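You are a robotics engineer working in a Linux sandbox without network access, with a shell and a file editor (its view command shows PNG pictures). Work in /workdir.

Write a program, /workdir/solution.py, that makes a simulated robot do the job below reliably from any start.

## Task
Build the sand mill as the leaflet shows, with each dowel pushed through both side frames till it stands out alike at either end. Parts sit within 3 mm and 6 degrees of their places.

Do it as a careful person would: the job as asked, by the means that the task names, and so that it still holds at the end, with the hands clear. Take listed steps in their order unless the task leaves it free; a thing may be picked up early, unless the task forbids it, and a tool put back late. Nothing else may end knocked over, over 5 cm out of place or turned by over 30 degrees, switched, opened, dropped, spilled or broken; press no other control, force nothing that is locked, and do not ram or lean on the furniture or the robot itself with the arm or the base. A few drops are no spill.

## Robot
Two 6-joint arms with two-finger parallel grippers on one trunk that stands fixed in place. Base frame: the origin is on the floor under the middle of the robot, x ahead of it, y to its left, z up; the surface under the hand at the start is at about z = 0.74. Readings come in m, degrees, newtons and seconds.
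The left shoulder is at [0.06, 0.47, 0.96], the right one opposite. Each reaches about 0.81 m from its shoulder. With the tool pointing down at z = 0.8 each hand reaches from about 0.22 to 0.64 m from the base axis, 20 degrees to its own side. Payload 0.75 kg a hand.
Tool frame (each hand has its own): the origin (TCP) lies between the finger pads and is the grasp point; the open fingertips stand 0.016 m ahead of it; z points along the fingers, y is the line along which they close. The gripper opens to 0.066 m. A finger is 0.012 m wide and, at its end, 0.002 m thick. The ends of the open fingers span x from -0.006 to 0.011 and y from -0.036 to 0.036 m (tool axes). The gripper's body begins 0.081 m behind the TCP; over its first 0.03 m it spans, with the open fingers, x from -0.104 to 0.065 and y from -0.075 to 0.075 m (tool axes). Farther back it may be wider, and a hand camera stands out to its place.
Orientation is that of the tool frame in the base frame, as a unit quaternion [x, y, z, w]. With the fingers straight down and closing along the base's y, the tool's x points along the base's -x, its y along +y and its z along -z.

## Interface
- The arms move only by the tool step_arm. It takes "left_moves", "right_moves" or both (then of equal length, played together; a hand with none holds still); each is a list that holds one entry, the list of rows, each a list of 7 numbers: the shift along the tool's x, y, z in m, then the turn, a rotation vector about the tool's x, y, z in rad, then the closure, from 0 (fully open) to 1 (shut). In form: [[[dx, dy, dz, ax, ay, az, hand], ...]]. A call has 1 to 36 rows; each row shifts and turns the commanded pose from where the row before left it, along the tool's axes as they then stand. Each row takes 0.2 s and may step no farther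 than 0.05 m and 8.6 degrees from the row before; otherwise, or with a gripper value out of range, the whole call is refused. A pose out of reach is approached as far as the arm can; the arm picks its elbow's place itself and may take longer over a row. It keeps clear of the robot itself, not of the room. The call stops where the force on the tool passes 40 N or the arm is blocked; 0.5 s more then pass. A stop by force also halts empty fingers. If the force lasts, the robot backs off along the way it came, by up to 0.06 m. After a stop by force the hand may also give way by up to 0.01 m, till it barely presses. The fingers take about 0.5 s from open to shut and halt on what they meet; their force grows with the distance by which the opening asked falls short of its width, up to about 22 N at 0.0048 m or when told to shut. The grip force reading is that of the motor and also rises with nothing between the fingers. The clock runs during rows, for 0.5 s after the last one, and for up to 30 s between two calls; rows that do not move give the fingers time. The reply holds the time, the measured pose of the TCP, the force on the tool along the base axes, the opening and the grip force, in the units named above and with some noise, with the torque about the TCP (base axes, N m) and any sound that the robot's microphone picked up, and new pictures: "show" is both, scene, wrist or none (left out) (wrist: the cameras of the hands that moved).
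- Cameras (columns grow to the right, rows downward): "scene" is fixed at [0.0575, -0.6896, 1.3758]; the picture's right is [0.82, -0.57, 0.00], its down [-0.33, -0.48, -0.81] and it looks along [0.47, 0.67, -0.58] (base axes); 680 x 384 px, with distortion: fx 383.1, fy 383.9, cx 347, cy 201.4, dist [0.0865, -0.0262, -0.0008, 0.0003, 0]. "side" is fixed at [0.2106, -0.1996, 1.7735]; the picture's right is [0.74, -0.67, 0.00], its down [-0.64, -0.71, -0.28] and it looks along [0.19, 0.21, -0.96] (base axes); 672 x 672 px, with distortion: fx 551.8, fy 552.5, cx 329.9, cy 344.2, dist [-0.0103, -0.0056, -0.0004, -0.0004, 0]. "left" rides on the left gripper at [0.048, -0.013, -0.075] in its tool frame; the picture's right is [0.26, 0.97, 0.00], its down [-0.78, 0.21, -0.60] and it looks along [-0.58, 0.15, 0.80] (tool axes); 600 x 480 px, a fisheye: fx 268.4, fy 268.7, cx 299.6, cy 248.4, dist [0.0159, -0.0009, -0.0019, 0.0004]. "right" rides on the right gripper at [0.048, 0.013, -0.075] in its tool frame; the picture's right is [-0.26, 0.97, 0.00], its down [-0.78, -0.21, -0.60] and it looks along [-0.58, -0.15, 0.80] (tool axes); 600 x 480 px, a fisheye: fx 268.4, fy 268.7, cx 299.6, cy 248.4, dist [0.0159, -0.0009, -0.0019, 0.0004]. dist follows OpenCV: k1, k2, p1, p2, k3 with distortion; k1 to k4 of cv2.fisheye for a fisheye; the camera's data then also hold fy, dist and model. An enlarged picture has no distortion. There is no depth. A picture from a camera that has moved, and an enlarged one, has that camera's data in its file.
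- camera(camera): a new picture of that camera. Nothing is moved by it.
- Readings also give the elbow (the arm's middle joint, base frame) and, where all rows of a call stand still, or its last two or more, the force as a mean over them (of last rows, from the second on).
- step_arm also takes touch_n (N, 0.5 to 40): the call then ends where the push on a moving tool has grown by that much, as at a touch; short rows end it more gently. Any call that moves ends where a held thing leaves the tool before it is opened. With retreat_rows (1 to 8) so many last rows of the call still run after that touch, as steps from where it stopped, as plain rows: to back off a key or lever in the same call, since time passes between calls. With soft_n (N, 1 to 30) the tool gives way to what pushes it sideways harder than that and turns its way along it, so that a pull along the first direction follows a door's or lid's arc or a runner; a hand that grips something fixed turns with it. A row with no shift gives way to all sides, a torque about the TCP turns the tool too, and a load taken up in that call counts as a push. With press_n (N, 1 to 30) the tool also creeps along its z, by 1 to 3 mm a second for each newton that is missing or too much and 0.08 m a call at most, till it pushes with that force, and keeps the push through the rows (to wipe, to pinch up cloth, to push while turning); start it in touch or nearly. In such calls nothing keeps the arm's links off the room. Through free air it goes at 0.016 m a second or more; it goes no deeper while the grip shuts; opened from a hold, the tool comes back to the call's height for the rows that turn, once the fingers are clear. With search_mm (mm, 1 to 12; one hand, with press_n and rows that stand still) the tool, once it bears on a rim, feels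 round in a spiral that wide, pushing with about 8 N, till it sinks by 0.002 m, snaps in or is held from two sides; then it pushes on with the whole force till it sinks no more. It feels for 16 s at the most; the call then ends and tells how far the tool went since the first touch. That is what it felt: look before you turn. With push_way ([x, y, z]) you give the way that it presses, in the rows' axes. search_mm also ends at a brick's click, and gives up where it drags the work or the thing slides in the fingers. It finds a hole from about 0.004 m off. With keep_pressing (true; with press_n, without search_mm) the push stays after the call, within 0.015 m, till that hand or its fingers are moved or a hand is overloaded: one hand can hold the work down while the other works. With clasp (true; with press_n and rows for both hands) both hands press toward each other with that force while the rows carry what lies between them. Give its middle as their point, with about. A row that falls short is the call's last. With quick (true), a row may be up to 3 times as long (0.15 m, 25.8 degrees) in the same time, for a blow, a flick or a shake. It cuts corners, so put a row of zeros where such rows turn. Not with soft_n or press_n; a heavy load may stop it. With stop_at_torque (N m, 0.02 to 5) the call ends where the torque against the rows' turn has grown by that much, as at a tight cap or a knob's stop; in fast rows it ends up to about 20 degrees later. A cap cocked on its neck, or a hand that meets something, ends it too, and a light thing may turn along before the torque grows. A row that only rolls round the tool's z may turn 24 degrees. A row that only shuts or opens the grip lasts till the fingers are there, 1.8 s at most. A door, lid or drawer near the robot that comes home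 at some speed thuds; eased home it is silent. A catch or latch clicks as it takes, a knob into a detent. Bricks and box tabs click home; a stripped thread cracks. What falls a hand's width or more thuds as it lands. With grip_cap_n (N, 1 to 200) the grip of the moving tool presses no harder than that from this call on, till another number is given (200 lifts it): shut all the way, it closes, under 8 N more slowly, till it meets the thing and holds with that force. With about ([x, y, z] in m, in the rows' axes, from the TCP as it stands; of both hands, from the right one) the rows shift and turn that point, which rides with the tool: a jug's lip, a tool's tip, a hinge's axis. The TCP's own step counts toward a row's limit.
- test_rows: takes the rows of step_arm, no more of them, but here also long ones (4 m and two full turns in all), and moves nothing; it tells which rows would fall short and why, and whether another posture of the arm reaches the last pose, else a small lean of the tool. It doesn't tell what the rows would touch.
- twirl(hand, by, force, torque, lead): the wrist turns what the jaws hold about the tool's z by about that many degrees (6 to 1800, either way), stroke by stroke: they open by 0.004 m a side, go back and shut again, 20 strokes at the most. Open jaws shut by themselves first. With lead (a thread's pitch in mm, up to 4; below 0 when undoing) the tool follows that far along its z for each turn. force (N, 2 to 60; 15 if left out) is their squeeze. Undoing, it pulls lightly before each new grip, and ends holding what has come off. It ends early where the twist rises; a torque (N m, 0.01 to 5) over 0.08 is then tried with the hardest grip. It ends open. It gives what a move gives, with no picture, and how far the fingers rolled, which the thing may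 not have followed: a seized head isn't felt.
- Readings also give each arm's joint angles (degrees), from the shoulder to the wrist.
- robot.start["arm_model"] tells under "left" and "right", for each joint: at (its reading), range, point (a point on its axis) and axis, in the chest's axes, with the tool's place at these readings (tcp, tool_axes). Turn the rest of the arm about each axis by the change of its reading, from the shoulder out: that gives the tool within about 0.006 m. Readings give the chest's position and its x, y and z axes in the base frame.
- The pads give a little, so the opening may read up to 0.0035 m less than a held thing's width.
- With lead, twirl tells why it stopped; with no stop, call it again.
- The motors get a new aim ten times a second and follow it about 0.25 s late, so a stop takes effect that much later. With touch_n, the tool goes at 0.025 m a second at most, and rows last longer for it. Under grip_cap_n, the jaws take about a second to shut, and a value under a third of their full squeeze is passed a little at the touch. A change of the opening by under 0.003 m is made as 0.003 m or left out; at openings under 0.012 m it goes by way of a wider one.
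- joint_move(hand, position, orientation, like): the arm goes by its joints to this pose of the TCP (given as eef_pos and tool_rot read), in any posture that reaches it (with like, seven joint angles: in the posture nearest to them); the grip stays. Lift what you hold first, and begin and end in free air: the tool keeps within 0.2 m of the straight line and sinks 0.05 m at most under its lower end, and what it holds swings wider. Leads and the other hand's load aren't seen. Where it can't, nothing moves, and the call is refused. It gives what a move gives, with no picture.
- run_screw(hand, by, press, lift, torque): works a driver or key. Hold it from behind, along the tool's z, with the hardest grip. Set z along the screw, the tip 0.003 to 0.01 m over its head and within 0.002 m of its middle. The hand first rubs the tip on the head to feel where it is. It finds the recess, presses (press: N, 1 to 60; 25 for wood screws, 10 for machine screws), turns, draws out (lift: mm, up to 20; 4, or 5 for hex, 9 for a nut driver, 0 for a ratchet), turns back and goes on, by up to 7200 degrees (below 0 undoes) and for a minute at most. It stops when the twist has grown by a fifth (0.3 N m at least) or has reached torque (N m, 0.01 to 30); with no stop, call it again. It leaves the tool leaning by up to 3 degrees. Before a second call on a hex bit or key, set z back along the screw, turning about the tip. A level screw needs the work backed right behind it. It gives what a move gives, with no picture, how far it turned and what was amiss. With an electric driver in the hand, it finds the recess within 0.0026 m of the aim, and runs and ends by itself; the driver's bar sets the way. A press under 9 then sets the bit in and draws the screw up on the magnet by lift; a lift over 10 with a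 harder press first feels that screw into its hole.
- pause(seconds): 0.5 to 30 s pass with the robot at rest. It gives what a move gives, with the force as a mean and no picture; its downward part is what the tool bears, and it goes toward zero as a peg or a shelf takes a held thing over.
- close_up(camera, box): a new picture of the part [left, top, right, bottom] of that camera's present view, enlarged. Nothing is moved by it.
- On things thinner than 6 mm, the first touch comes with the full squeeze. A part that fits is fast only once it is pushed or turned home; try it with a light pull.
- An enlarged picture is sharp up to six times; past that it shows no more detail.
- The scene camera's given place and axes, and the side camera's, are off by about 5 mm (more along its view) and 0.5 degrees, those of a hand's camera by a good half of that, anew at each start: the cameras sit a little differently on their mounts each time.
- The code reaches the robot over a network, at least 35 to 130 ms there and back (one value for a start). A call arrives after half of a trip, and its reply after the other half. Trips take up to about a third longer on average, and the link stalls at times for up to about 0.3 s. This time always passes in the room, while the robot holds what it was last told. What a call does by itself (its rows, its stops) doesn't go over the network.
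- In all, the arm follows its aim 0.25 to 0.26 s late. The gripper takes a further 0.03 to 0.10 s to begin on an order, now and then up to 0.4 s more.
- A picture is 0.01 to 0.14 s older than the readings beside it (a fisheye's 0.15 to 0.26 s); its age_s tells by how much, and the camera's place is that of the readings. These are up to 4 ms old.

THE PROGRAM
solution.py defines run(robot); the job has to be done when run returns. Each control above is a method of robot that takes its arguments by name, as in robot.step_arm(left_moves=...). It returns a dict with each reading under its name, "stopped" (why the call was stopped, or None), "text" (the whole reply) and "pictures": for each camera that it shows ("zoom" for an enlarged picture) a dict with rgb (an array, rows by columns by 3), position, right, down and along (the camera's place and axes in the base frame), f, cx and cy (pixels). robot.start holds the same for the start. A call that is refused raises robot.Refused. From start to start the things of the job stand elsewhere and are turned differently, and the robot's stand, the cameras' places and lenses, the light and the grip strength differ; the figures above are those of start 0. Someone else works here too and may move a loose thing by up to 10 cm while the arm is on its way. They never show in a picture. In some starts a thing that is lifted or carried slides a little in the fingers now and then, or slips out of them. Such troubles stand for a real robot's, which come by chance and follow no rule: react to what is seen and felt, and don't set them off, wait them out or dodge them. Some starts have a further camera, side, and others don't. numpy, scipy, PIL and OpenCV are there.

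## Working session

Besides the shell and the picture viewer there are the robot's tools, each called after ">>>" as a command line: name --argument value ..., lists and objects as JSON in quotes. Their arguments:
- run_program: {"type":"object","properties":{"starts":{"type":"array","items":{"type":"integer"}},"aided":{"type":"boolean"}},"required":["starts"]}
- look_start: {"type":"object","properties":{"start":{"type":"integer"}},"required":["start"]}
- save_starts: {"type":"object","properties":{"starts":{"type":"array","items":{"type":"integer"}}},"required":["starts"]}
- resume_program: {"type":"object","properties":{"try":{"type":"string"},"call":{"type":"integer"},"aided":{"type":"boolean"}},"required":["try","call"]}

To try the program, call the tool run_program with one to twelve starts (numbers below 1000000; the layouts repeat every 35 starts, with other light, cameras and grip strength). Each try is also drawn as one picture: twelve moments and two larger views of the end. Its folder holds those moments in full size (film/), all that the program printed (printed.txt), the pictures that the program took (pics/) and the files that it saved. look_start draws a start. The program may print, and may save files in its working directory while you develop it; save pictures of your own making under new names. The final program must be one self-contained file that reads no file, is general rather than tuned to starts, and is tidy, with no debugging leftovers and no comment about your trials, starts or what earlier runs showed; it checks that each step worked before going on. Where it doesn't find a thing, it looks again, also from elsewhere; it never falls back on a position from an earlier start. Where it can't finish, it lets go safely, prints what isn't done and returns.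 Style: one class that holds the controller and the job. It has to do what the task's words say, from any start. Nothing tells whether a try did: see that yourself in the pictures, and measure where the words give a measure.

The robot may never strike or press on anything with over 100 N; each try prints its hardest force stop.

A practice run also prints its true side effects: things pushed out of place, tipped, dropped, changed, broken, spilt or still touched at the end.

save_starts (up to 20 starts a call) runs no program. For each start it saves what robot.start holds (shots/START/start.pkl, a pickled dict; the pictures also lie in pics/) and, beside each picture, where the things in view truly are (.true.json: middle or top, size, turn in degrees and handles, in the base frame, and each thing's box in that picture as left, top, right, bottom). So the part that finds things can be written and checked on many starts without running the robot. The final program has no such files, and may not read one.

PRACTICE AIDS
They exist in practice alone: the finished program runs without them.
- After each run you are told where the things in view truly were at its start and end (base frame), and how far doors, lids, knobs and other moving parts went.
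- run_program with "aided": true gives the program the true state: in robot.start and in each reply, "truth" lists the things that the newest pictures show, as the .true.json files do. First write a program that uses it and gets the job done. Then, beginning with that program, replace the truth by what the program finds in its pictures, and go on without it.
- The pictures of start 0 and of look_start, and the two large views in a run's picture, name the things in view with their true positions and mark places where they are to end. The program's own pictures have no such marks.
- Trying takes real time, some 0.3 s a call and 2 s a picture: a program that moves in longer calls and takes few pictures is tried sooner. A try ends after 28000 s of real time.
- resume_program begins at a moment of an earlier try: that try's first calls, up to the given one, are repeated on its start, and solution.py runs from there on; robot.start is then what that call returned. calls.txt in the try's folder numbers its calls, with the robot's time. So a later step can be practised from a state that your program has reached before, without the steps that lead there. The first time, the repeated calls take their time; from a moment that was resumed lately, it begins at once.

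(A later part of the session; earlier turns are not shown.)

View /workdir/tmp/a.png

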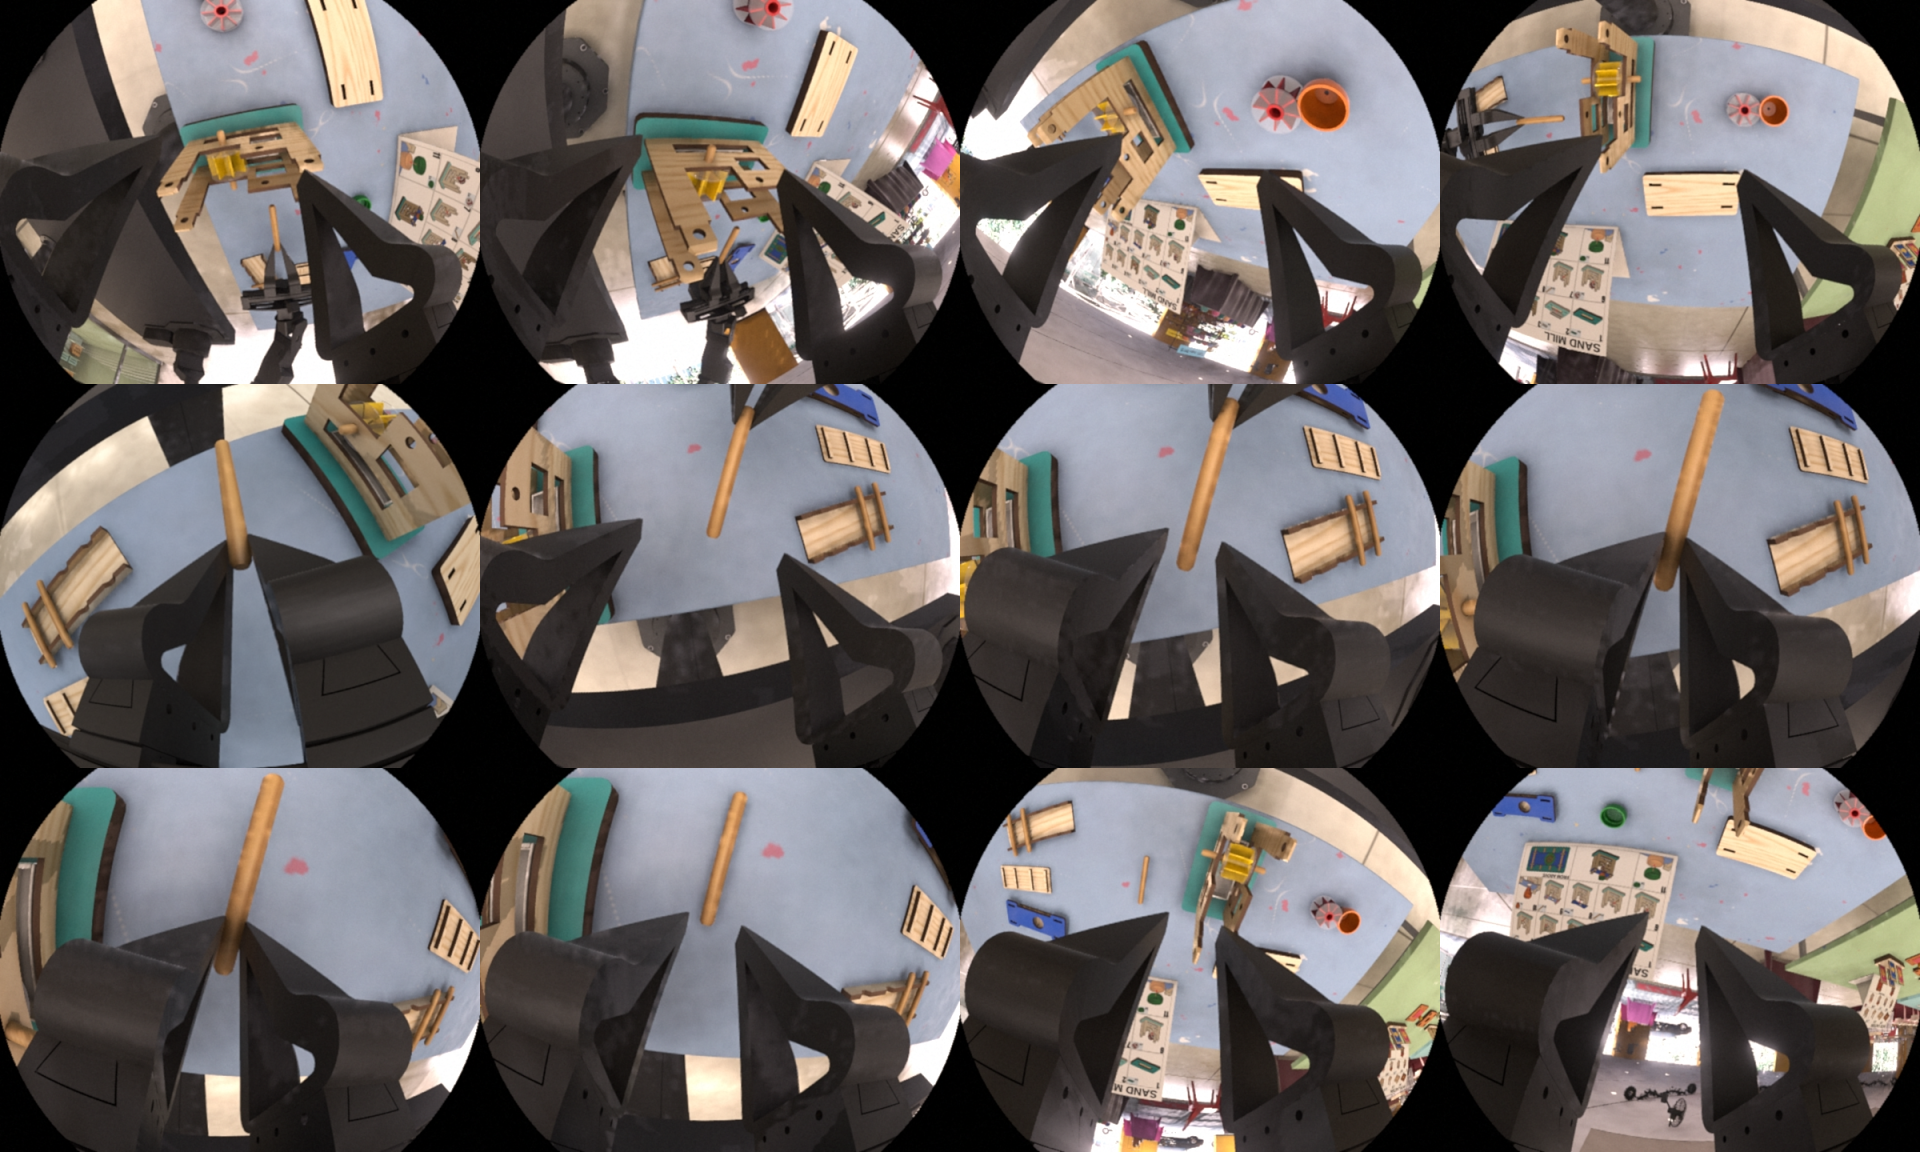

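View /workdir/tmp/b.png

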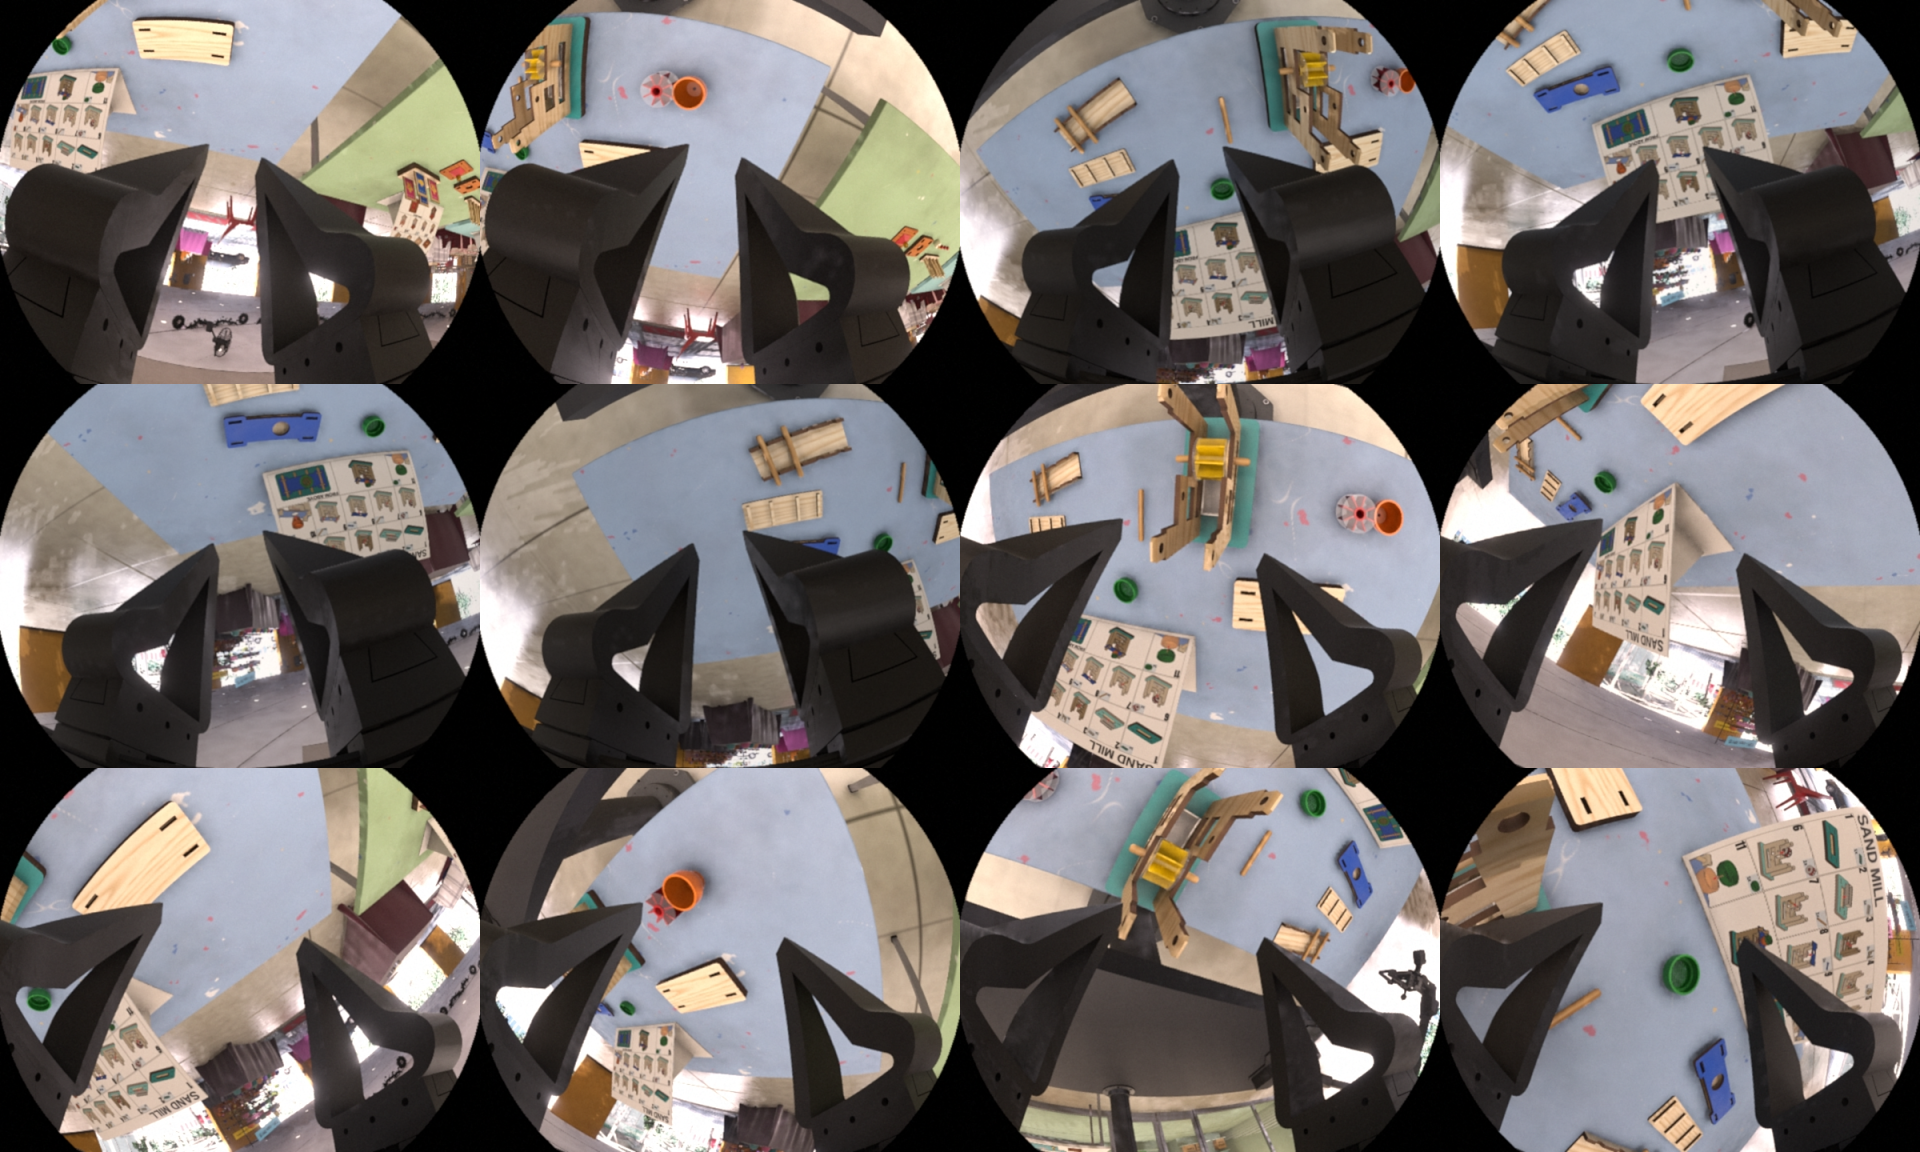

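```bash
cd /workdir; cat src/c_vision2.py
```

```text
# ---------------------------------------------------------------- finding things

def lying(materials, *ways):
    """Poses on the table, each given as height, tilt about x, and how far either way its turn about z matters."""
    return [(shift(z=height) @ about(0, tilt), turn, materials) for height, tilt, turn in ways]


# In the order in which they are searched for. The first of each thing's poses is the one that it is laid out in.
WOODS = [WOOD, BROWN, BEECH, END_GRAIN]
RESTING = {
    "base": lying([TEAL], (18, 0, 90)), "prop": lying([BLUE], (0, 0, 90)), "rack": lying(WOODS, (0, 0, 90)),
    "hopper": lying([ORANGE], (0, 0, 0), (44, 180, 0), (17, 70, 180)),
    "sieve": lying([GREEN], (0, 0, 0), (21, 180, 0), (27, 90, 180)),
    "yellow": lying([YELLOW], (28, 0, 90), (20, 90, 0)), "red": lying([RED], (28, 0, 90), (20, 90, 0)),
    "rest": lying(WOODS, (0, 0, 90)), "cradle": lying(WOODS, (0, 0, 90)),
    "leaflet": lying(list(range(1, len(COLOURS))), (10, 0, 30)),
    "tray": lying([WHITE], (0, 0, 90), (27, 180, 90), (19, 90, 180)),
    "deck": lying([BLUE], (12, 0, 180), (0, 0, 180)) + lying(WOODS, (6, 180, 180)),
    "frame": lying(WOODS, (18, 0, 180), (3, 90, 180), (3, -90, 180)),
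    "dowel": lying([BEECH], (15, 0, 90), (5, 0, 90), (22, 0, 90))}
# Holders are known by what they hold: its kind and the poses that it may have there.
LOADS = {"rack": [("frame", shift(0, y, 18) @ about(2, [0, 180])) for y in (-27, 27)],
         "rest": [("dowel", shift([x], 0, 15)) for x in (-66, -22, 22, 66)],
         "prop": [("deck", shift([0], 0, 12) @ about(2, [0, 180]))]}
HOLDERS = (*LOADS, "cradle")
# The shapes in which each thing shows a colour that is searched for. The rest's rails are coloured much like dowels.
LOOKS = {kind: [(SHAPES[kind], [WOOD] if kind in HOLDERS else ways[0][2])] for kind, ways in RESTING.items()}
LOOKS["rest"].append((shape([], [block(-88, 88, y, y + 2, 0, 12) for y in (-28, 26)]), [BEECH]))
# What a thing's colours leave open.
VARIANTS = {"leaflet": shift(y=[-90, -60, -30, 0, 30, 60, 90]), **dict.fromkeys(WHEELS, about(1, [0, 15, 30]))}
NAMES = {"frame": ["frame 1", "frame 2"], "dowel": ["dowel 1", "dowel 2", "dowel 3", "dowel 4"]}
GROUND = np.stack(np.meshgrid(np.arange(0.1, 1.0, 0.008), np.arange(-0.8, 0.8, 0.008), TABLE_TOP, indexing="ij"), -1)[:, :, 0]
# The left hand's views of the table: x and y of the point looked at, the tool's tilt and its distance.
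OVERVIEWS = ((345, 60, 5, 315), (640, 80, 36, 440), (640, 380, 36, 440), (345, 420, 5, 315))
VIEW_ERROR = spread(0.8, 0.5)


def support(found):
    """How much a fit speaks for the part being there."""
    return np.sqrt(found["count"]) * (found["share"] - 0.5) if found else 0.0


def new_fit(view, form, T, doubt, beside=()):
    """Fits a shape near a pose in the room, beside these shapes; None if it slides onto a known part of its kind."""
    back = inv(view["eye"])
    found = fit(view, form, back @ T, doubt, view["screens"] + [(other["solids"], back @ at, 0.3 * MM) for other, at in beside])
    twins = [(solids, at, 5 * MM) for solids, at, _ in view["screens"] if solids is form["solids"]]
    return None if found and hidden(2 * unit(apply(found["pose"], form["points"])), twins).mean() > 0.8 else found


def consensus(views, form, T, doubt):
    """The pose of a shape after fitting it in view after view, each leaving less doubt for the next."""
    for view in views * 2:
        found = new_fit(view, form, T, doubt + VIEW_ERROR)
        if support(found) > 0:
            matrix = np.linalg.solve(np.eye(6) + found["matrix"] @ VIEW_ERROR, found["matrix"])
            T, doubt = view["eye"] @ found["pose"], np.linalg.inv(np.linalg.inv(doubt) + matrix)
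    return T


def look_up(picture, image, points, otherwise):
    """The image's values at points that are given in the camera's axes."""
    seen = in_view(picture, points)
    column, row = np.moveaxis(project(picture, points) * seen[..., None] + 0.5, -1, 0).astype(int)
    return np.where(seen, image[row, column], otherwise)


def suits(picture, materials):
    """An image of how well each pixel suits these materials, and no other better."""
    if "alike" not in picture:
        picture["alike"] = np.array([likeness(picture["tone"], material) for material in range(len(COLOURS))])
        picture["odds"] = picture["alike"] / COLOURS[:, 4:].prod(1)[:, None, None] ** 0.7
    lead = picture["odds"][materials].max(0) / picture["odds"].max(0)
    return np.minimum(2 * picture["alike"][materials].max(0), 1) * lead


def bare_table(picture, camera):
    """The cells of the ground that a picture shows to be one piece of bare table."""
    bare = np.uint8(look_up(picture, suits(picture, [TABLE]), apply(inv(camera), GROUND), 0) > 0.6)
    labels = cv2.connectedComponents(cv2.morphologyEx(bare, cv2.MORPH_OPEN, np.ones((3, 3), np.uint8)))[1]
    sizes = np.bincount(labels.ravel(), minlength=2)[1:]
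    return np.isin(labels, 1 + np.flatnonzero(sizes > sizes.max() / 4))


def within(hull, points, margin=0.0):
    return (points[..., :2] @ hull[:, :2].T + hull[:, 2] < -margin).all(-1)


def coarse(picture, test):
    """An image of the pixels whose rays (camera's axes) pass a test, and of their neighbours."""
    rows, columns = picture["rgb"].shape[:2]
    grid = np.stack(np.meshgrid(np.arange(2, columns, 4), np.arange(2, rows, 4)), -1)
    mask = test(rays(picture, grid).reshape(-1, 3)).reshape(grid.shape[:2])
    return cv2.resize(cv2.dilate(np.uint8(mask), np.ones((2, 2), np.uint8)), (columns, rows)) > 0


def covered(picture, bodies):
    return coarse(picture, lambda ways: hidden(2 * ways, bodies))


def at_height(eyes, ways, height):
    """Where rays come down to that height over the table."""
    return eyes + ways * ((TABLE_TOP + height - eyes[..., 2]) / np.minimum(ways[:, 2], -0.01))[:, None]


def off_table(picture, hull):
    eye = picture["eye"]
    return coarse(picture, lambda ways: ~within(hull, at_height(eye[:3, 3], ways @ eye[:3, :3].T, 0)))


def probes(shapes, dice):
    """Points inside these shapes, and points on the table around them."""
    bodies = [apply(T, body["corners"]) for form, T in shapes for body in form["solids"]]
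    areas = np.array([ConvexHull(corners).area for corners in bodies])
    inside = np.array([dice.dirichlet(np.full(len(bodies[k]), 3 / len(bodies[k]))) @ bodies[k]
                       for k in dice.choice(len(bodies), 120, p=areas / areas.sum())])
    corners = np.vstack(bodies)
    rim = corners[ConvexHull(corners[:, :2]).vertices] * [1, 1, 0]
    rim = np.vstack([rim, rim[:1]])
    lengths = np.r_[0, np.cumsum(norm(np.diff(rim, axis=0)))]
    rim = resample(rim, lengths, np.linspace(0, lengths[-1], 40, endpoint=False))
    around = rim + 0.009 * unit(np.cross(np.roll(rim, -1, 0) - np.roll(rim, 1, 0), Z))
    return inside, dice.permutation(around)


def coloured_rays(views, dice):
    """The eyes and ways of many rays, drawn from the pixels that have the colour that is searched for."""
    ways = [rays(view, np.argwhere(view["colour"] > 0.2)[:, ::-1]) @ view["eye"][:3, :3].T for view in views]
    eyes = np.repeat([view["eye"][:3, 3] for view in views], list(map(len, ways)), 0)
    some = dice.integers(max(len(eyes), 1), size=50000 * bool(len(eyes)))
    return eyes[some], np.vstack(ways)[some]


def distinct(places, merits, apart, count):
    """The best few of these places that lie so far apart."""
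    kept = []
    for k in np.argsort(-merits):
        if len(kept) < count and all(norm(places[k] - places[kept]) > apart):
            kept.append(k)
    return kept


def sightings(views, shapes, turn, hull, boxes, dice):
    """Poses on the table, with their merit: the shapes cover their colour, with table all around, and lie in no box."""
    inside, around = map(np.float32, probes(shapes, dice))

    def poses(tries):
        return pose(tries * [1, 1, 0] + TABLE_TOP * Z, spin(2, tries[..., 2]))

    def merit(tries, step):
        total, seen, world = 0, 0.5, np.float32(poses(tries))
        for view in views:
            T = np.float32(inv(view["eye"])) @ world
            colour = look_up(view, view["colour"], apply(T, inside[::step]), 0)
            total += colour.mean(-1) + look_up(view, view["table"], apply(T, around[::step]), 0).mean(-1)
            seen += (colour != 0).mean(-1)
        return total / seen - (box_gaps(apply(world, inside[::2 * step]), boxes) < 0).mean(-1)

    eyes, ways = coloured_rays(views, dice)
    points, turns = inside[dice.integers(len(inside), size=len(eyes))], dice.uniform(-turn, turn, len(eyes)) * DEG
    tries = np.c_[(at_height(eyes, ways, points[:, 2]) - (spin(2, turns) @ points[..., None])[..., 0])[:, :2], turns]
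    tries = tries[within(hull, tries)][:4000]
    if not len(tries):
        return []
    radius = norm(around - around.mean(0)).mean()
    best = tries[distinct(tries / [radius, radius, 1], merit(tries, 4), 0.7, 12)]
    for scatter in (0.25, 0.15, 0.08, 0.04, 0.02):
        tries = best[:, None] + dice.normal(0, scatter, (len(best), 50, 3)) * [radius, radius, turn > 0]
        tries[:, 0] = best
        merits = merit(tries, 1)
        best = np.take_along_axis(tries, np.argsort(-merits)[:, :4, None], 1).mean(1)
    merits = merits.max(1)
    say('   merits',np.round(np.sort(merits)[::-1],2))
    kept = distinct(best / [radius, radius, 1], merits, 0.3, 8)
    return [(merits[k], poses(best[k])) for k in kept if merits[k] > max(0.08, merits.max() / 2)]


def glimpses(views, form, focus, boxes, dice):
    """Poses near the focus, at any height and tilt, in which a shape covers its colour from all sides and lies in no box."""
    inside = np.float32(probes([(form, np.eye(4))], dice)[0])
    centre, radius = pose(inside.mean(0)), norm(inside - inside.mean(0)).mean()
    inside = apply(inv(centre), inside)

    def merit(points):
        points = np.float32(points)
        colour = sum(look_up(view, view["colour"], apply(np.float32(inv(view["eye"])), points), 0) for view in views)
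        return colour.mean(-1) / len(views) - (box_gaps(points[..., ::2, :], boxes) < -MM).mean(-1)

    eyes, ways = coloured_rays(views, dice)
    spots = at_height(eyes, ways, 0.2 * dice.random(len(eyes)) ** 1.5)
    spots = spots[norm((spots - focus)[:, :2]) < 0.2]
    if len(spots) < 10:
        return []
    spots = spots[np.argsort(-merit(spots[:, None]))[:1 + len(spots) // 10]]
    tries = pose(dice.choice(spots, 12000), Rotation.random(12000, dice).as_matrix()) @ pose(-dice.choice(inside, 12000))
    for count, scatter in ((40, 0.3), (40, 0.2), (30, 0.2), (30, 0.12), (20, 0.12), (20, 0.07), (20, 0.04), (20, 0.03)):
        merits = merit(apply(tries, inside[::2 + 2 * (len(tries) > 5000)]))
        extents = tries[:, :3, :3] @ np.cov(inside.T / radius) @ tries[:, :3, :3].swapaxes(1, 2)
        best = tries[distinct(np.c_[tries[:, :3, 3] / radius, extents.reshape(-1, 9)], merits, 0.3, count)]
        steps = dice.normal(0, scatter, (len(best), 100, 6)) * np.repeat([radius / 2, 1], 3)
        steps[:, 0] = 0
        tries = (best[:, None] @ exp(steps.reshape(-1, 6)).reshape(-1, 100, 4, 4)).reshape(-1, 4, 4)
    say('   glimpses',np.round(merit(apply(best,inside))[:8],2))
    return (best[:8, None] @ np.array([np.eye(4), *(about(axis, 180) for axis in range(3))]) @ inv(centre)).reshape(-1, 4, 4)
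```

```bash
cd /workdir; cat src/b_shapes.py; grep -n "def obstacles" -A22 src/*.py; grep -n "def screens" -A16 src/*.py
```

```text
# ---------------------------------------------------------------- shapes of the parts
# Drawn in millimetres. A shape has samples of its edges (place, direction, and for each of the
# two faces that meet there its normal, width and material), cones for outlines that depend on
# the view, and convex solids for hiding and for clearance.

TABLE, TEAL, WOOD, BROWN, BLUE, YELLOW, RED, ORANGE, GREEN, WHITE, BEECH, END_GRAIN = range(12)
UPRIGHT = about(0, 90)


def edge_rows(points, along, face_a, face_b):
    columns = [points, along]
    for normal, width, material in (face_a, face_b):
        columns += [normal, [width], [material]]
    return np.hstack([np.broadcast_to(c, (len(points), np.shape(c)[-1])) for c in columns])


def straight_edge(a, b, face_a, face_b, gap=3.0):
    a, b = np.array(a, float), np.array(b, float)
    count = max(1, round(np.linalg.norm(b - a) / gap))
    share = (np.arange(count)[:, None] + 1) / (count + 1)
    return edge_rows(a + share * (b - a), unit(b - a), face_a, face_b)


def round_edge(centre, radius, face_a, face_b, count=24):
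    """A circle about z; each face's normal is given as (outward, upward)."""
    angle = (np.arange(count) + 0.5) * 2 * np.pi / count
    out = np.c_[np.cos(angle), np.sin(angle), 0 * angle]
    faces = [(unit(out * n[0] + Z * n[1]), w, m) for n, w, m in (face_a, face_b)]
    return edge_rows(centre + radius * out, np.cross(Z, out), *faces)


def cut_edges(path, levels, depth, face, side, width=10, gap=3.0):
    """Edges of a flat part along a path that has the material on its left; levels: (z, facing)."""
    rows = []
    for a, b in zip(path, path[1:]):
        out = unit(np.array([b[1] - a[1], a[0] - b[0], 0.0]))
        for z, facing in levels:
            rows.append(straight_edge((*a, z), (*b, z), (Z * facing, width, face), (out, depth, side), gap))
    return rows


def outline(x0, x1, y0, y1, radius=0):
    if not radius:
        return [(x0, y0), (x1, y0), (x1, y1), (x0, y1), (x0, y0)]
    corners = [(x1 - radius, y0 + radius), (x1 - radius, y1 - radius),
               (x0 + radius, y1 - radius), (x0 + radius, y0 + radius)]
    path = [(x + radius * np.cos(a), y + radius * np.sin(a))
            for k, (x, y) in enumerate(corners) for a in (90 * k + np.arange(-90, 1, 30)) * DEG]
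    return path + path[:1]


def window(x0, x1, y0, y1):
    return outline(x0, x1, y0, y1)[::-1]


def block(x0, x1, y0, y1, z0, z1):
    return np.array([(x, y, z) for x in (x0, x1) for y in (y0, y1) for z in (z0, z1)], float)


def turned(*profile, sides=12):
    return np.array([(r * np.cos(a), r * np.sin(a), z)
                     for r, z in profile for a in np.arange(sides) * 2 * np.pi / sides])


def solid(corners):
    """A convex body in metres, as its corners, its planes and a ball around it."""
    planes = np.unique(ConvexHull(corners).equations.round(7), axis=0)
    middle = (corners.min(0) + corners.max(0)) / 2
    return {"corners": corners, "planes": planes, "middle": middle,
            "radius": np.linalg.norm(corners - middle, axis=1).max()}


def shape(rows, solids, cones=(), stand=np.eye(4), bulk=None, rounded=False):
    """Bulk is what others have to keep clear of: one box or cylinder around each of these bodies."""
    edges = np.vstack(rows) if rows else np.zeros((0, 16))
    for first in (0, 3, 6, 11):
        edges[:, first:first + 3] = edges[:, first:first + 3] @ stand[:3, :3].T
    edges[:, [0, 1, 2, 9, 14]] *= MM
    middles, sizes, points = [], [], []
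    for corners in bulk or solids:
        middle, half = (corners.max(0) + corners.min(0)) / 2, np.ptp(corners, axis=0) / 2
        grid = np.stack(np.meshgrid(*[np.linspace(-1, 1, 2 + int(h / 11)) for h in half]), -1).reshape(-1, 3)
        grid = grid[np.abs(grid).max(1) == 1]
        if rounded:
            grid[:, :2] = unit(grid[:, :2]) * np.abs(grid[:, :2]).max(1, keepdims=True)
        middles.append(middle)
        sizes.append([*half, half[0] * rounded])
        points.append(middle + grid * half)
    return {"edges": edges, "cones": cones, "turned": rounded, "stand": stand,
            "solids": [solid(apply(stand, s) * MM) for s in solids],
            "boxes": stand @ pose(np.array(middles) * MM), "sizes": np.array(sizes) * MM,
            "points": apply(stand, np.vstack(points) * MM)}


def base_shape():
    rim = outline(-102, 102, -56, 56, 10)
    rows = cut_edges(rim, [(0, 1)], 18, TEAL, BROWN, gap=5) + cut_edges(rim, [(-18, -1)], 18, WOOD, BROWN, gap=10)
    rows += cut_edges(window(-54.6, 54.6, -19.6, 19.6), [(0, 1)], 12, TEAL, BROWN, gap=4)
    for x in (-74, 74):
        for y in (-25, 25):
            rows += cut_edges(window(x - 12.15, x + 12.15, y - 3.15, y + 3.15), [(0, 1)], 6, TEAL, BROWN)
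    walls = [(-100, 100, 19.6, 55), (-100, 100, -55, -19.6), (54.6, 101, -50, 50), (-101, -54.6, -50, 50)]
    return shape(rows, [block(*w, -18, 0) for w in walls] + [block(-55, 55, -20, 20, -18, -12)])


def tray_shape():
    rim = outline(-54, 54, -19, 19)
    rows = cut_edges(rim, [(26.5, 1)], 26, WHITE, WHITE, width=2.5) + cut_edges(rim, [(1, -1)], 26, WHITE, WHITE, gap=6)
    rows += cut_edges(window(-51.4, 51.4, -16.4, 16.4), [(26.5, 1)], 24, WHITE, WHITE, width=2.5, gap=5)
    rows += [straight_edge((x, y, 0), (x, y, 27), (X * np.sign(x), 30, WHITE), (Y * np.sign(y), 30, WHITE))
             for x, y in rim[:4]]
    walls = [(-54, 54, 16.5, 19), (-54, 54, -19, -16.5), (51.5, 54, -19, 19), (-54, -51.5, -19, 19)]
    return shape(rows, [block(*w, 0, 27) for w in walls] + [block(-54, 54, -19, 19, 0, 2.5)])


def frame_shape():
    paths = [[(-86, 161), (-86, 140), (-90, 140), (-90, 0), (-86, 0), (-86, -6)],
             [(-62, -6), (-62, 0), (62, 0), (62, -6)],
             [(86, -6), (86, 0), (90, 0), (90, 140), (86, 140), (86, 161)],
             [(62, 161), (62, 140), (58, 140), (58, 66), (-2, 66), (-2, 106), (-58, 106),
              (-58, 140), (-62, 140), (-62, 161)],
             window(-58, 58, 16, 36), window(-58, -14, 48, 76)]
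    rows = [r for path in paths for r in cut_edges(path, [(3, 1), (-3, -1)], 6, WOOD, BROWN, gap=4)]
    solids = [block(-58, 58, 0, 16, -3, 3), block(-58, 58, 36, 48, -3, 3), block(-14, 58, 48, 66, -3, 3),
              block(-14, -2, 66, 76, -3, 3), block(-58, -2, 76, 106, -3, 3)]
    for x, height in HOLES.values():
        rows += [round_edge((x, height, 3 * s), 5.15, ((0, s), 6, WOOD), ((-1, 0), 6, BROWN), 16) for s in (1, -1)]
    for x in (-74, 74):
        solids += [block(x - 16, x + 16, 0, 140, -3, 3),
                   np.vstack([block(x - 12, x + 12, -6, 161, -3, 3), block(x - 9, x + 9, -11, 167, -1, 1)])]
        for end, up in ((167.2, 1), (-11.5, -1)):
            rows += [straight_edge((x - 9, end, s), (x + 9, end, s), (unit(Z * 3 * s + Y * up), 6, WOOD),
                                   (Y * up, 2, WOOD)) for s in (1, -1)]
    return shape(rows, solids, stand=UPRIGHT)


def deck_shape():
    pad = outline(54, 94, -36, 36, 5)
    half = [(54, -27)] + pad[12:16] + pad[:12] + [(54, 27), (-54, 27)]
    rows = []
    for s in (1, -1):
        path = [(s * x, s * y) for x, y in half]
        rows += cut_edges(path, [(6, 1)], 6, BLUE, BROWN, gap=4) + cut_edges(path, [(0, -1)], 6, WOOD, BROWN, gap=8)
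        for y in (-25, 25):
            rows += cut_edges(window(74 * s - 12.2, 74 * s + 12.2, y - 3.2, y + 3.2), [(6, 1)], 6, BLUE, BROWN, 7)
    rows.append(round_edge((-14, 0, 6), 17.2, ((0, 1), 9, BLUE), ((-1, 0), 6, BROWN), 32))
    pieces = [(-55, 55, 17, 27), (-55, 55, -27, -17), (-55, -29, -17, 17), (1, 55, -17, 17),
              (55, 93, -35, 35), (-93, -55, -35, 35)]
    return shape(rows, [block(*piece, 0, 6) for piece in pieces])


def turned_shape(profile, rims, material, solids, stand=np.eye(4), rows=(), bulk=None):
    """A part turned about z. The profile (radius, height) runs up its outside and down its inside."""
    materials = np.broadcast_to(material, len(profile) - 1)
    faces = [((z1 - z0, r0 - r1), np.hypot(r1 - r0, z1 - z0) + 8 * (r0 != r1 and z0 != z1), m)
             for (r0, z0), (r1, z1), m in zip(profile, profile[1:], materials)]
    rows = list(rows) + [round_edge((0, 0, profile[k][1]), profile[k][0], faces[k - 1], faces[k],
                                    max(20, int(1.6 * profile[k][0]))) for k in rims]
    cones = [(*a, *b, m) for a, b, m in zip(profile, profile[1:], materials) if b[1] > a[1] + 2]
    return shape(rows, solids, cones, stand, bulk, rounded=True)


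def dowel_shape():
    profile = [(0, -48), (3.4, -48), (5, -45.4), (5, 45.4), (3.4, 48), (0, 48)]
    materials = [END_GRAIN, END_GRAIN, BEECH, END_GRAIN, END_GRAIN]
    return turned_shape(profile, (1, 2, 3, 4), materials, [turned(*profile[1:5], sides=8)], UPRIGHT)


def hopper_shape():
    profile = [(0, 0), (16, 0), (17, 2), (17, 12), (20, 12), (27, 28), (27, 44), (24, 44), (24, 28)]
    return turned_shape(profile, (1, 6, 7), ORANGE, [turned(*profile[1:4]), turned(*profile[4:7], sides=16)])


def sieve_shape():
    profile = [(0, 0), (22.1, 0), (23.7, 2.5), (23.7, 7), (27, 7), (27, 21), (24, 21), (24, 9)]
    return turned_shape(profile, (1, 4, 5, 6), GREEN, [turned(*profile[1:4]), turned(*profile[4:6], sides=16)])


def wheel_shape(colour):
    """Eight paddles on a hub. The clear discs beside them hardly show in a picture."""
    rows, hub = [], turned((10, -20), (10, 20), sides=8)
    solids = [hub]
    for k in range(8):
        out, across = spin(2, 45 * k * DEG)[:, :2].T
        for s in (1, -1):
            flank, tip = (across * s, 15, colour), (out, 2, colour)
            inner, outer = 13 * out + 1.1 * s * across, 27.7 * out + 1.1 * s * across
            rows.append(straight_edge(outer - 17 * Z, outer + 17 * Z, flank, tip, 4))
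            rows += [straight_edge(inner + 17 * e * Z, outer + 17 * e * Z, flank, (e * Z, 2, colour), 4) for e in (1, -1)]
        solids.append(block(0, 27.7, -1.1, 1.1, -17, 17) @ spin(2, 45 * k * DEG).T)
    profile = [(5.5, -18), (7, -20), (10, -20), (10, 20), (7, 20), (5.5, 18)]
    wheel = turned_shape(profile, (1, 2, 3, 4), colour, solids, UPRIGHT, rows, [hub, turned((28, -19), (28, 19))])
    return dict(wheel, pane=np.array([17, 2, 28]) * MM)


def board_shape(length, width, thick, radius, height):
    rim = outline(-length / 2, length / 2, -width / 2, width / 2, radius)
    rows = cut_edges(rim, [(thick, 1), (0, -1)], thick, WOOD, BROWN, gap=6)
    return shape(rows, [block(1 - length / 2, length / 2 - 1, 1 - width / 2, width / 2 - 1, 0, thick)],
                 bulk=[block(-length / 2, length / 2, -width / 2, width / 2, 0, height)])


def rest_shape():
    """The dowels' rest: a board between two notched rails."""
    rails = [(-90, 90, 25, 31), (-90, 90, -31, -25)]
    return shape([], [block(-88, 88, -25, 25, 0, 4)] + [block(*rail, 0, 9) for rail in rails],
                 bulk=[block(-88, 88, -25, 25, 0, 4)] + [block(*rail, 0, 16) for rail in rails])


def leaflet_shape():
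    rows = cut_edges(outline(0, 350, -206.5, 206.5), [(0, 1)], 1, WHITE, WHITE, width=20, gap=12)
    return shape(rows, [block(0, 350, -206, 206, -30, 0)], stand=about(1, -43))


WHEELS = ("yellow", "red")
HOLES = {"low axle": (24, 54), "high axle": (-26, 94), "low pin": (74, 151.8), "high pin": (-74, 151.8)}
SHAPES = {"base": base_shape(), "tray": tray_shape(), "frame": frame_shape(), "deck": deck_shape(),
          "dowel": dowel_shape(), "hopper": hopper_shape(), "sieve": sieve_shape(),
          "yellow": wheel_shape(YELLOW), "red": wheel_shape(RED), "rack": board_shape(196, 96, 18, 8, 18),
          "cradle": board_shape(160, 60, 4, 5, 10), "rest": rest_shape(), "leaflet": leaflet_shape(),
          "prop": shape([], [block(-60, 60, -25, 25, 0, 11)])}
src/g_plan.py:21:    def obstacles(self, hand=None, but=(), more=()):
src/g_plan.py-22-        return boxes_of([*self.surroundings(hand, but), *more])
src/g_plan.py-23-
src/g_plan.py-24-    def gaps(self, hand, q, boxes, opening=None):
src/g_plan.py-25-        """For each posture, how near the arm comes to the boxes: as it is now, or empty and opened so far."""
src/g_plan.py-26-        balls, load = hand_balls(hand, self.opening[hand] if opening is None else opening), self.held(hand)
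src/g_plan.py-27-        if load and opening is None:
src/g_plan.py-28-            points = apply(self.local[load], SHAPES[self.kind[load]]["points"])
src/g_plan.py-29-            balls = np.vstack([balls, np.c_[points, np.zeros(len(points))]])
src/g_plan.py-30-        _, elbow, wrist, T = chain(q + self.offsets[hand])
src/g_plan.py-31-        forearm = elbow[..., None, :] + np.linspace(0, 0.85, 6)[:, None] * (wrist - elbow)[..., None, :]
src/g_plan.py-32-        points = apply(self.place(hand + " stand"), np.concatenate([apply(T, balls[:, :3]), forearm], -2))
src/g_plan.py-33-        return (box_gaps(points, boxes) - np.r_[balls[:, 3], [0.04] * 6]).min(-1)
src/g_plan.py-34-
src/g_plan.py-35-    def leeway(self, hand, q, opening):
src/g_plan.py-36-        """For each posture, how much nearer to its body the robot would let the hand come. It goes by its own readings."""
src/g_plan.py-37-        balls = hand_balls(hand, opening)
src/g_plan.py-38-        points = apply(forward(q), balls[:, :3]) + self.shoulder[hand]
src/g_plan.py-39-        return (box_gaps(points, boxes_of([(BODY, np.eye(4))])) - balls[:, 3]).min(-1) - 9 * MM
src/g_plan.py-40-
src/g_plan.py-41-    def load_risk(self, hand, q):
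src/g_plan.py-42-        """What it would cost if a load slipped in these postures: from high up, by the table's edge, or onto the mill."""
src/g_plan.py-43-        name = self.held(hand)
src/f_sight.py:11:    def screens(self, hand, camera, but=()):
src/f_sight.py-12-        """All that may hide something from a hand's camera at that pose."""
src/f_sight.py-13-        back, own = inv(camera), self.local[hand + " camera"]
src/f_sight.py-14-        bodies = [(FINGERS[s]["solids"], inv(own) @ shift(y=s * self.opening[hand] / 2), 2 * MM) for s in (1, -1)]
src/f_sight.py-15-        bodies += [(form["solids"], back @ T, 2 * MM) for form, T in self.arm_shapes(OTHER[hand])]
src/f_sight.py-16-        return bodies + [(SHAPES[kind]["solids"], back @ self.place(name), 0.3 * MM)
src/f_sight.py-17-                         for name, kind in self.kind.items() if name not in but]
src/f_sight.py-18-
src/f_sight.py-19-    def develop(self, hand, picture):
src/f_sight.py-20-        tone = tones(picture["rgb"])
src/f_sight.py-21-        if hand not in self.table_tone:
src/f_sight.py-22-            self.table_tone[hand] = table_tone(picture, tone, self.place(hand + " camera"))
src/f_sight.py-23-        exposure = np.float32([0, 0, 0 if picture.get("model") == "fisheye" else 0.2])
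src/f_sight.py-24-        return dict(picture, hand=hand, tone=tone - self.table_tone[hand] + exposure)
src/f_sight.py-25-
src/f_sight.py-26-    def slip(self, name, mm, degrees):
src/f_sight.py-27-        """The spread of a held part's motion between the pads, in its own axes."""
```

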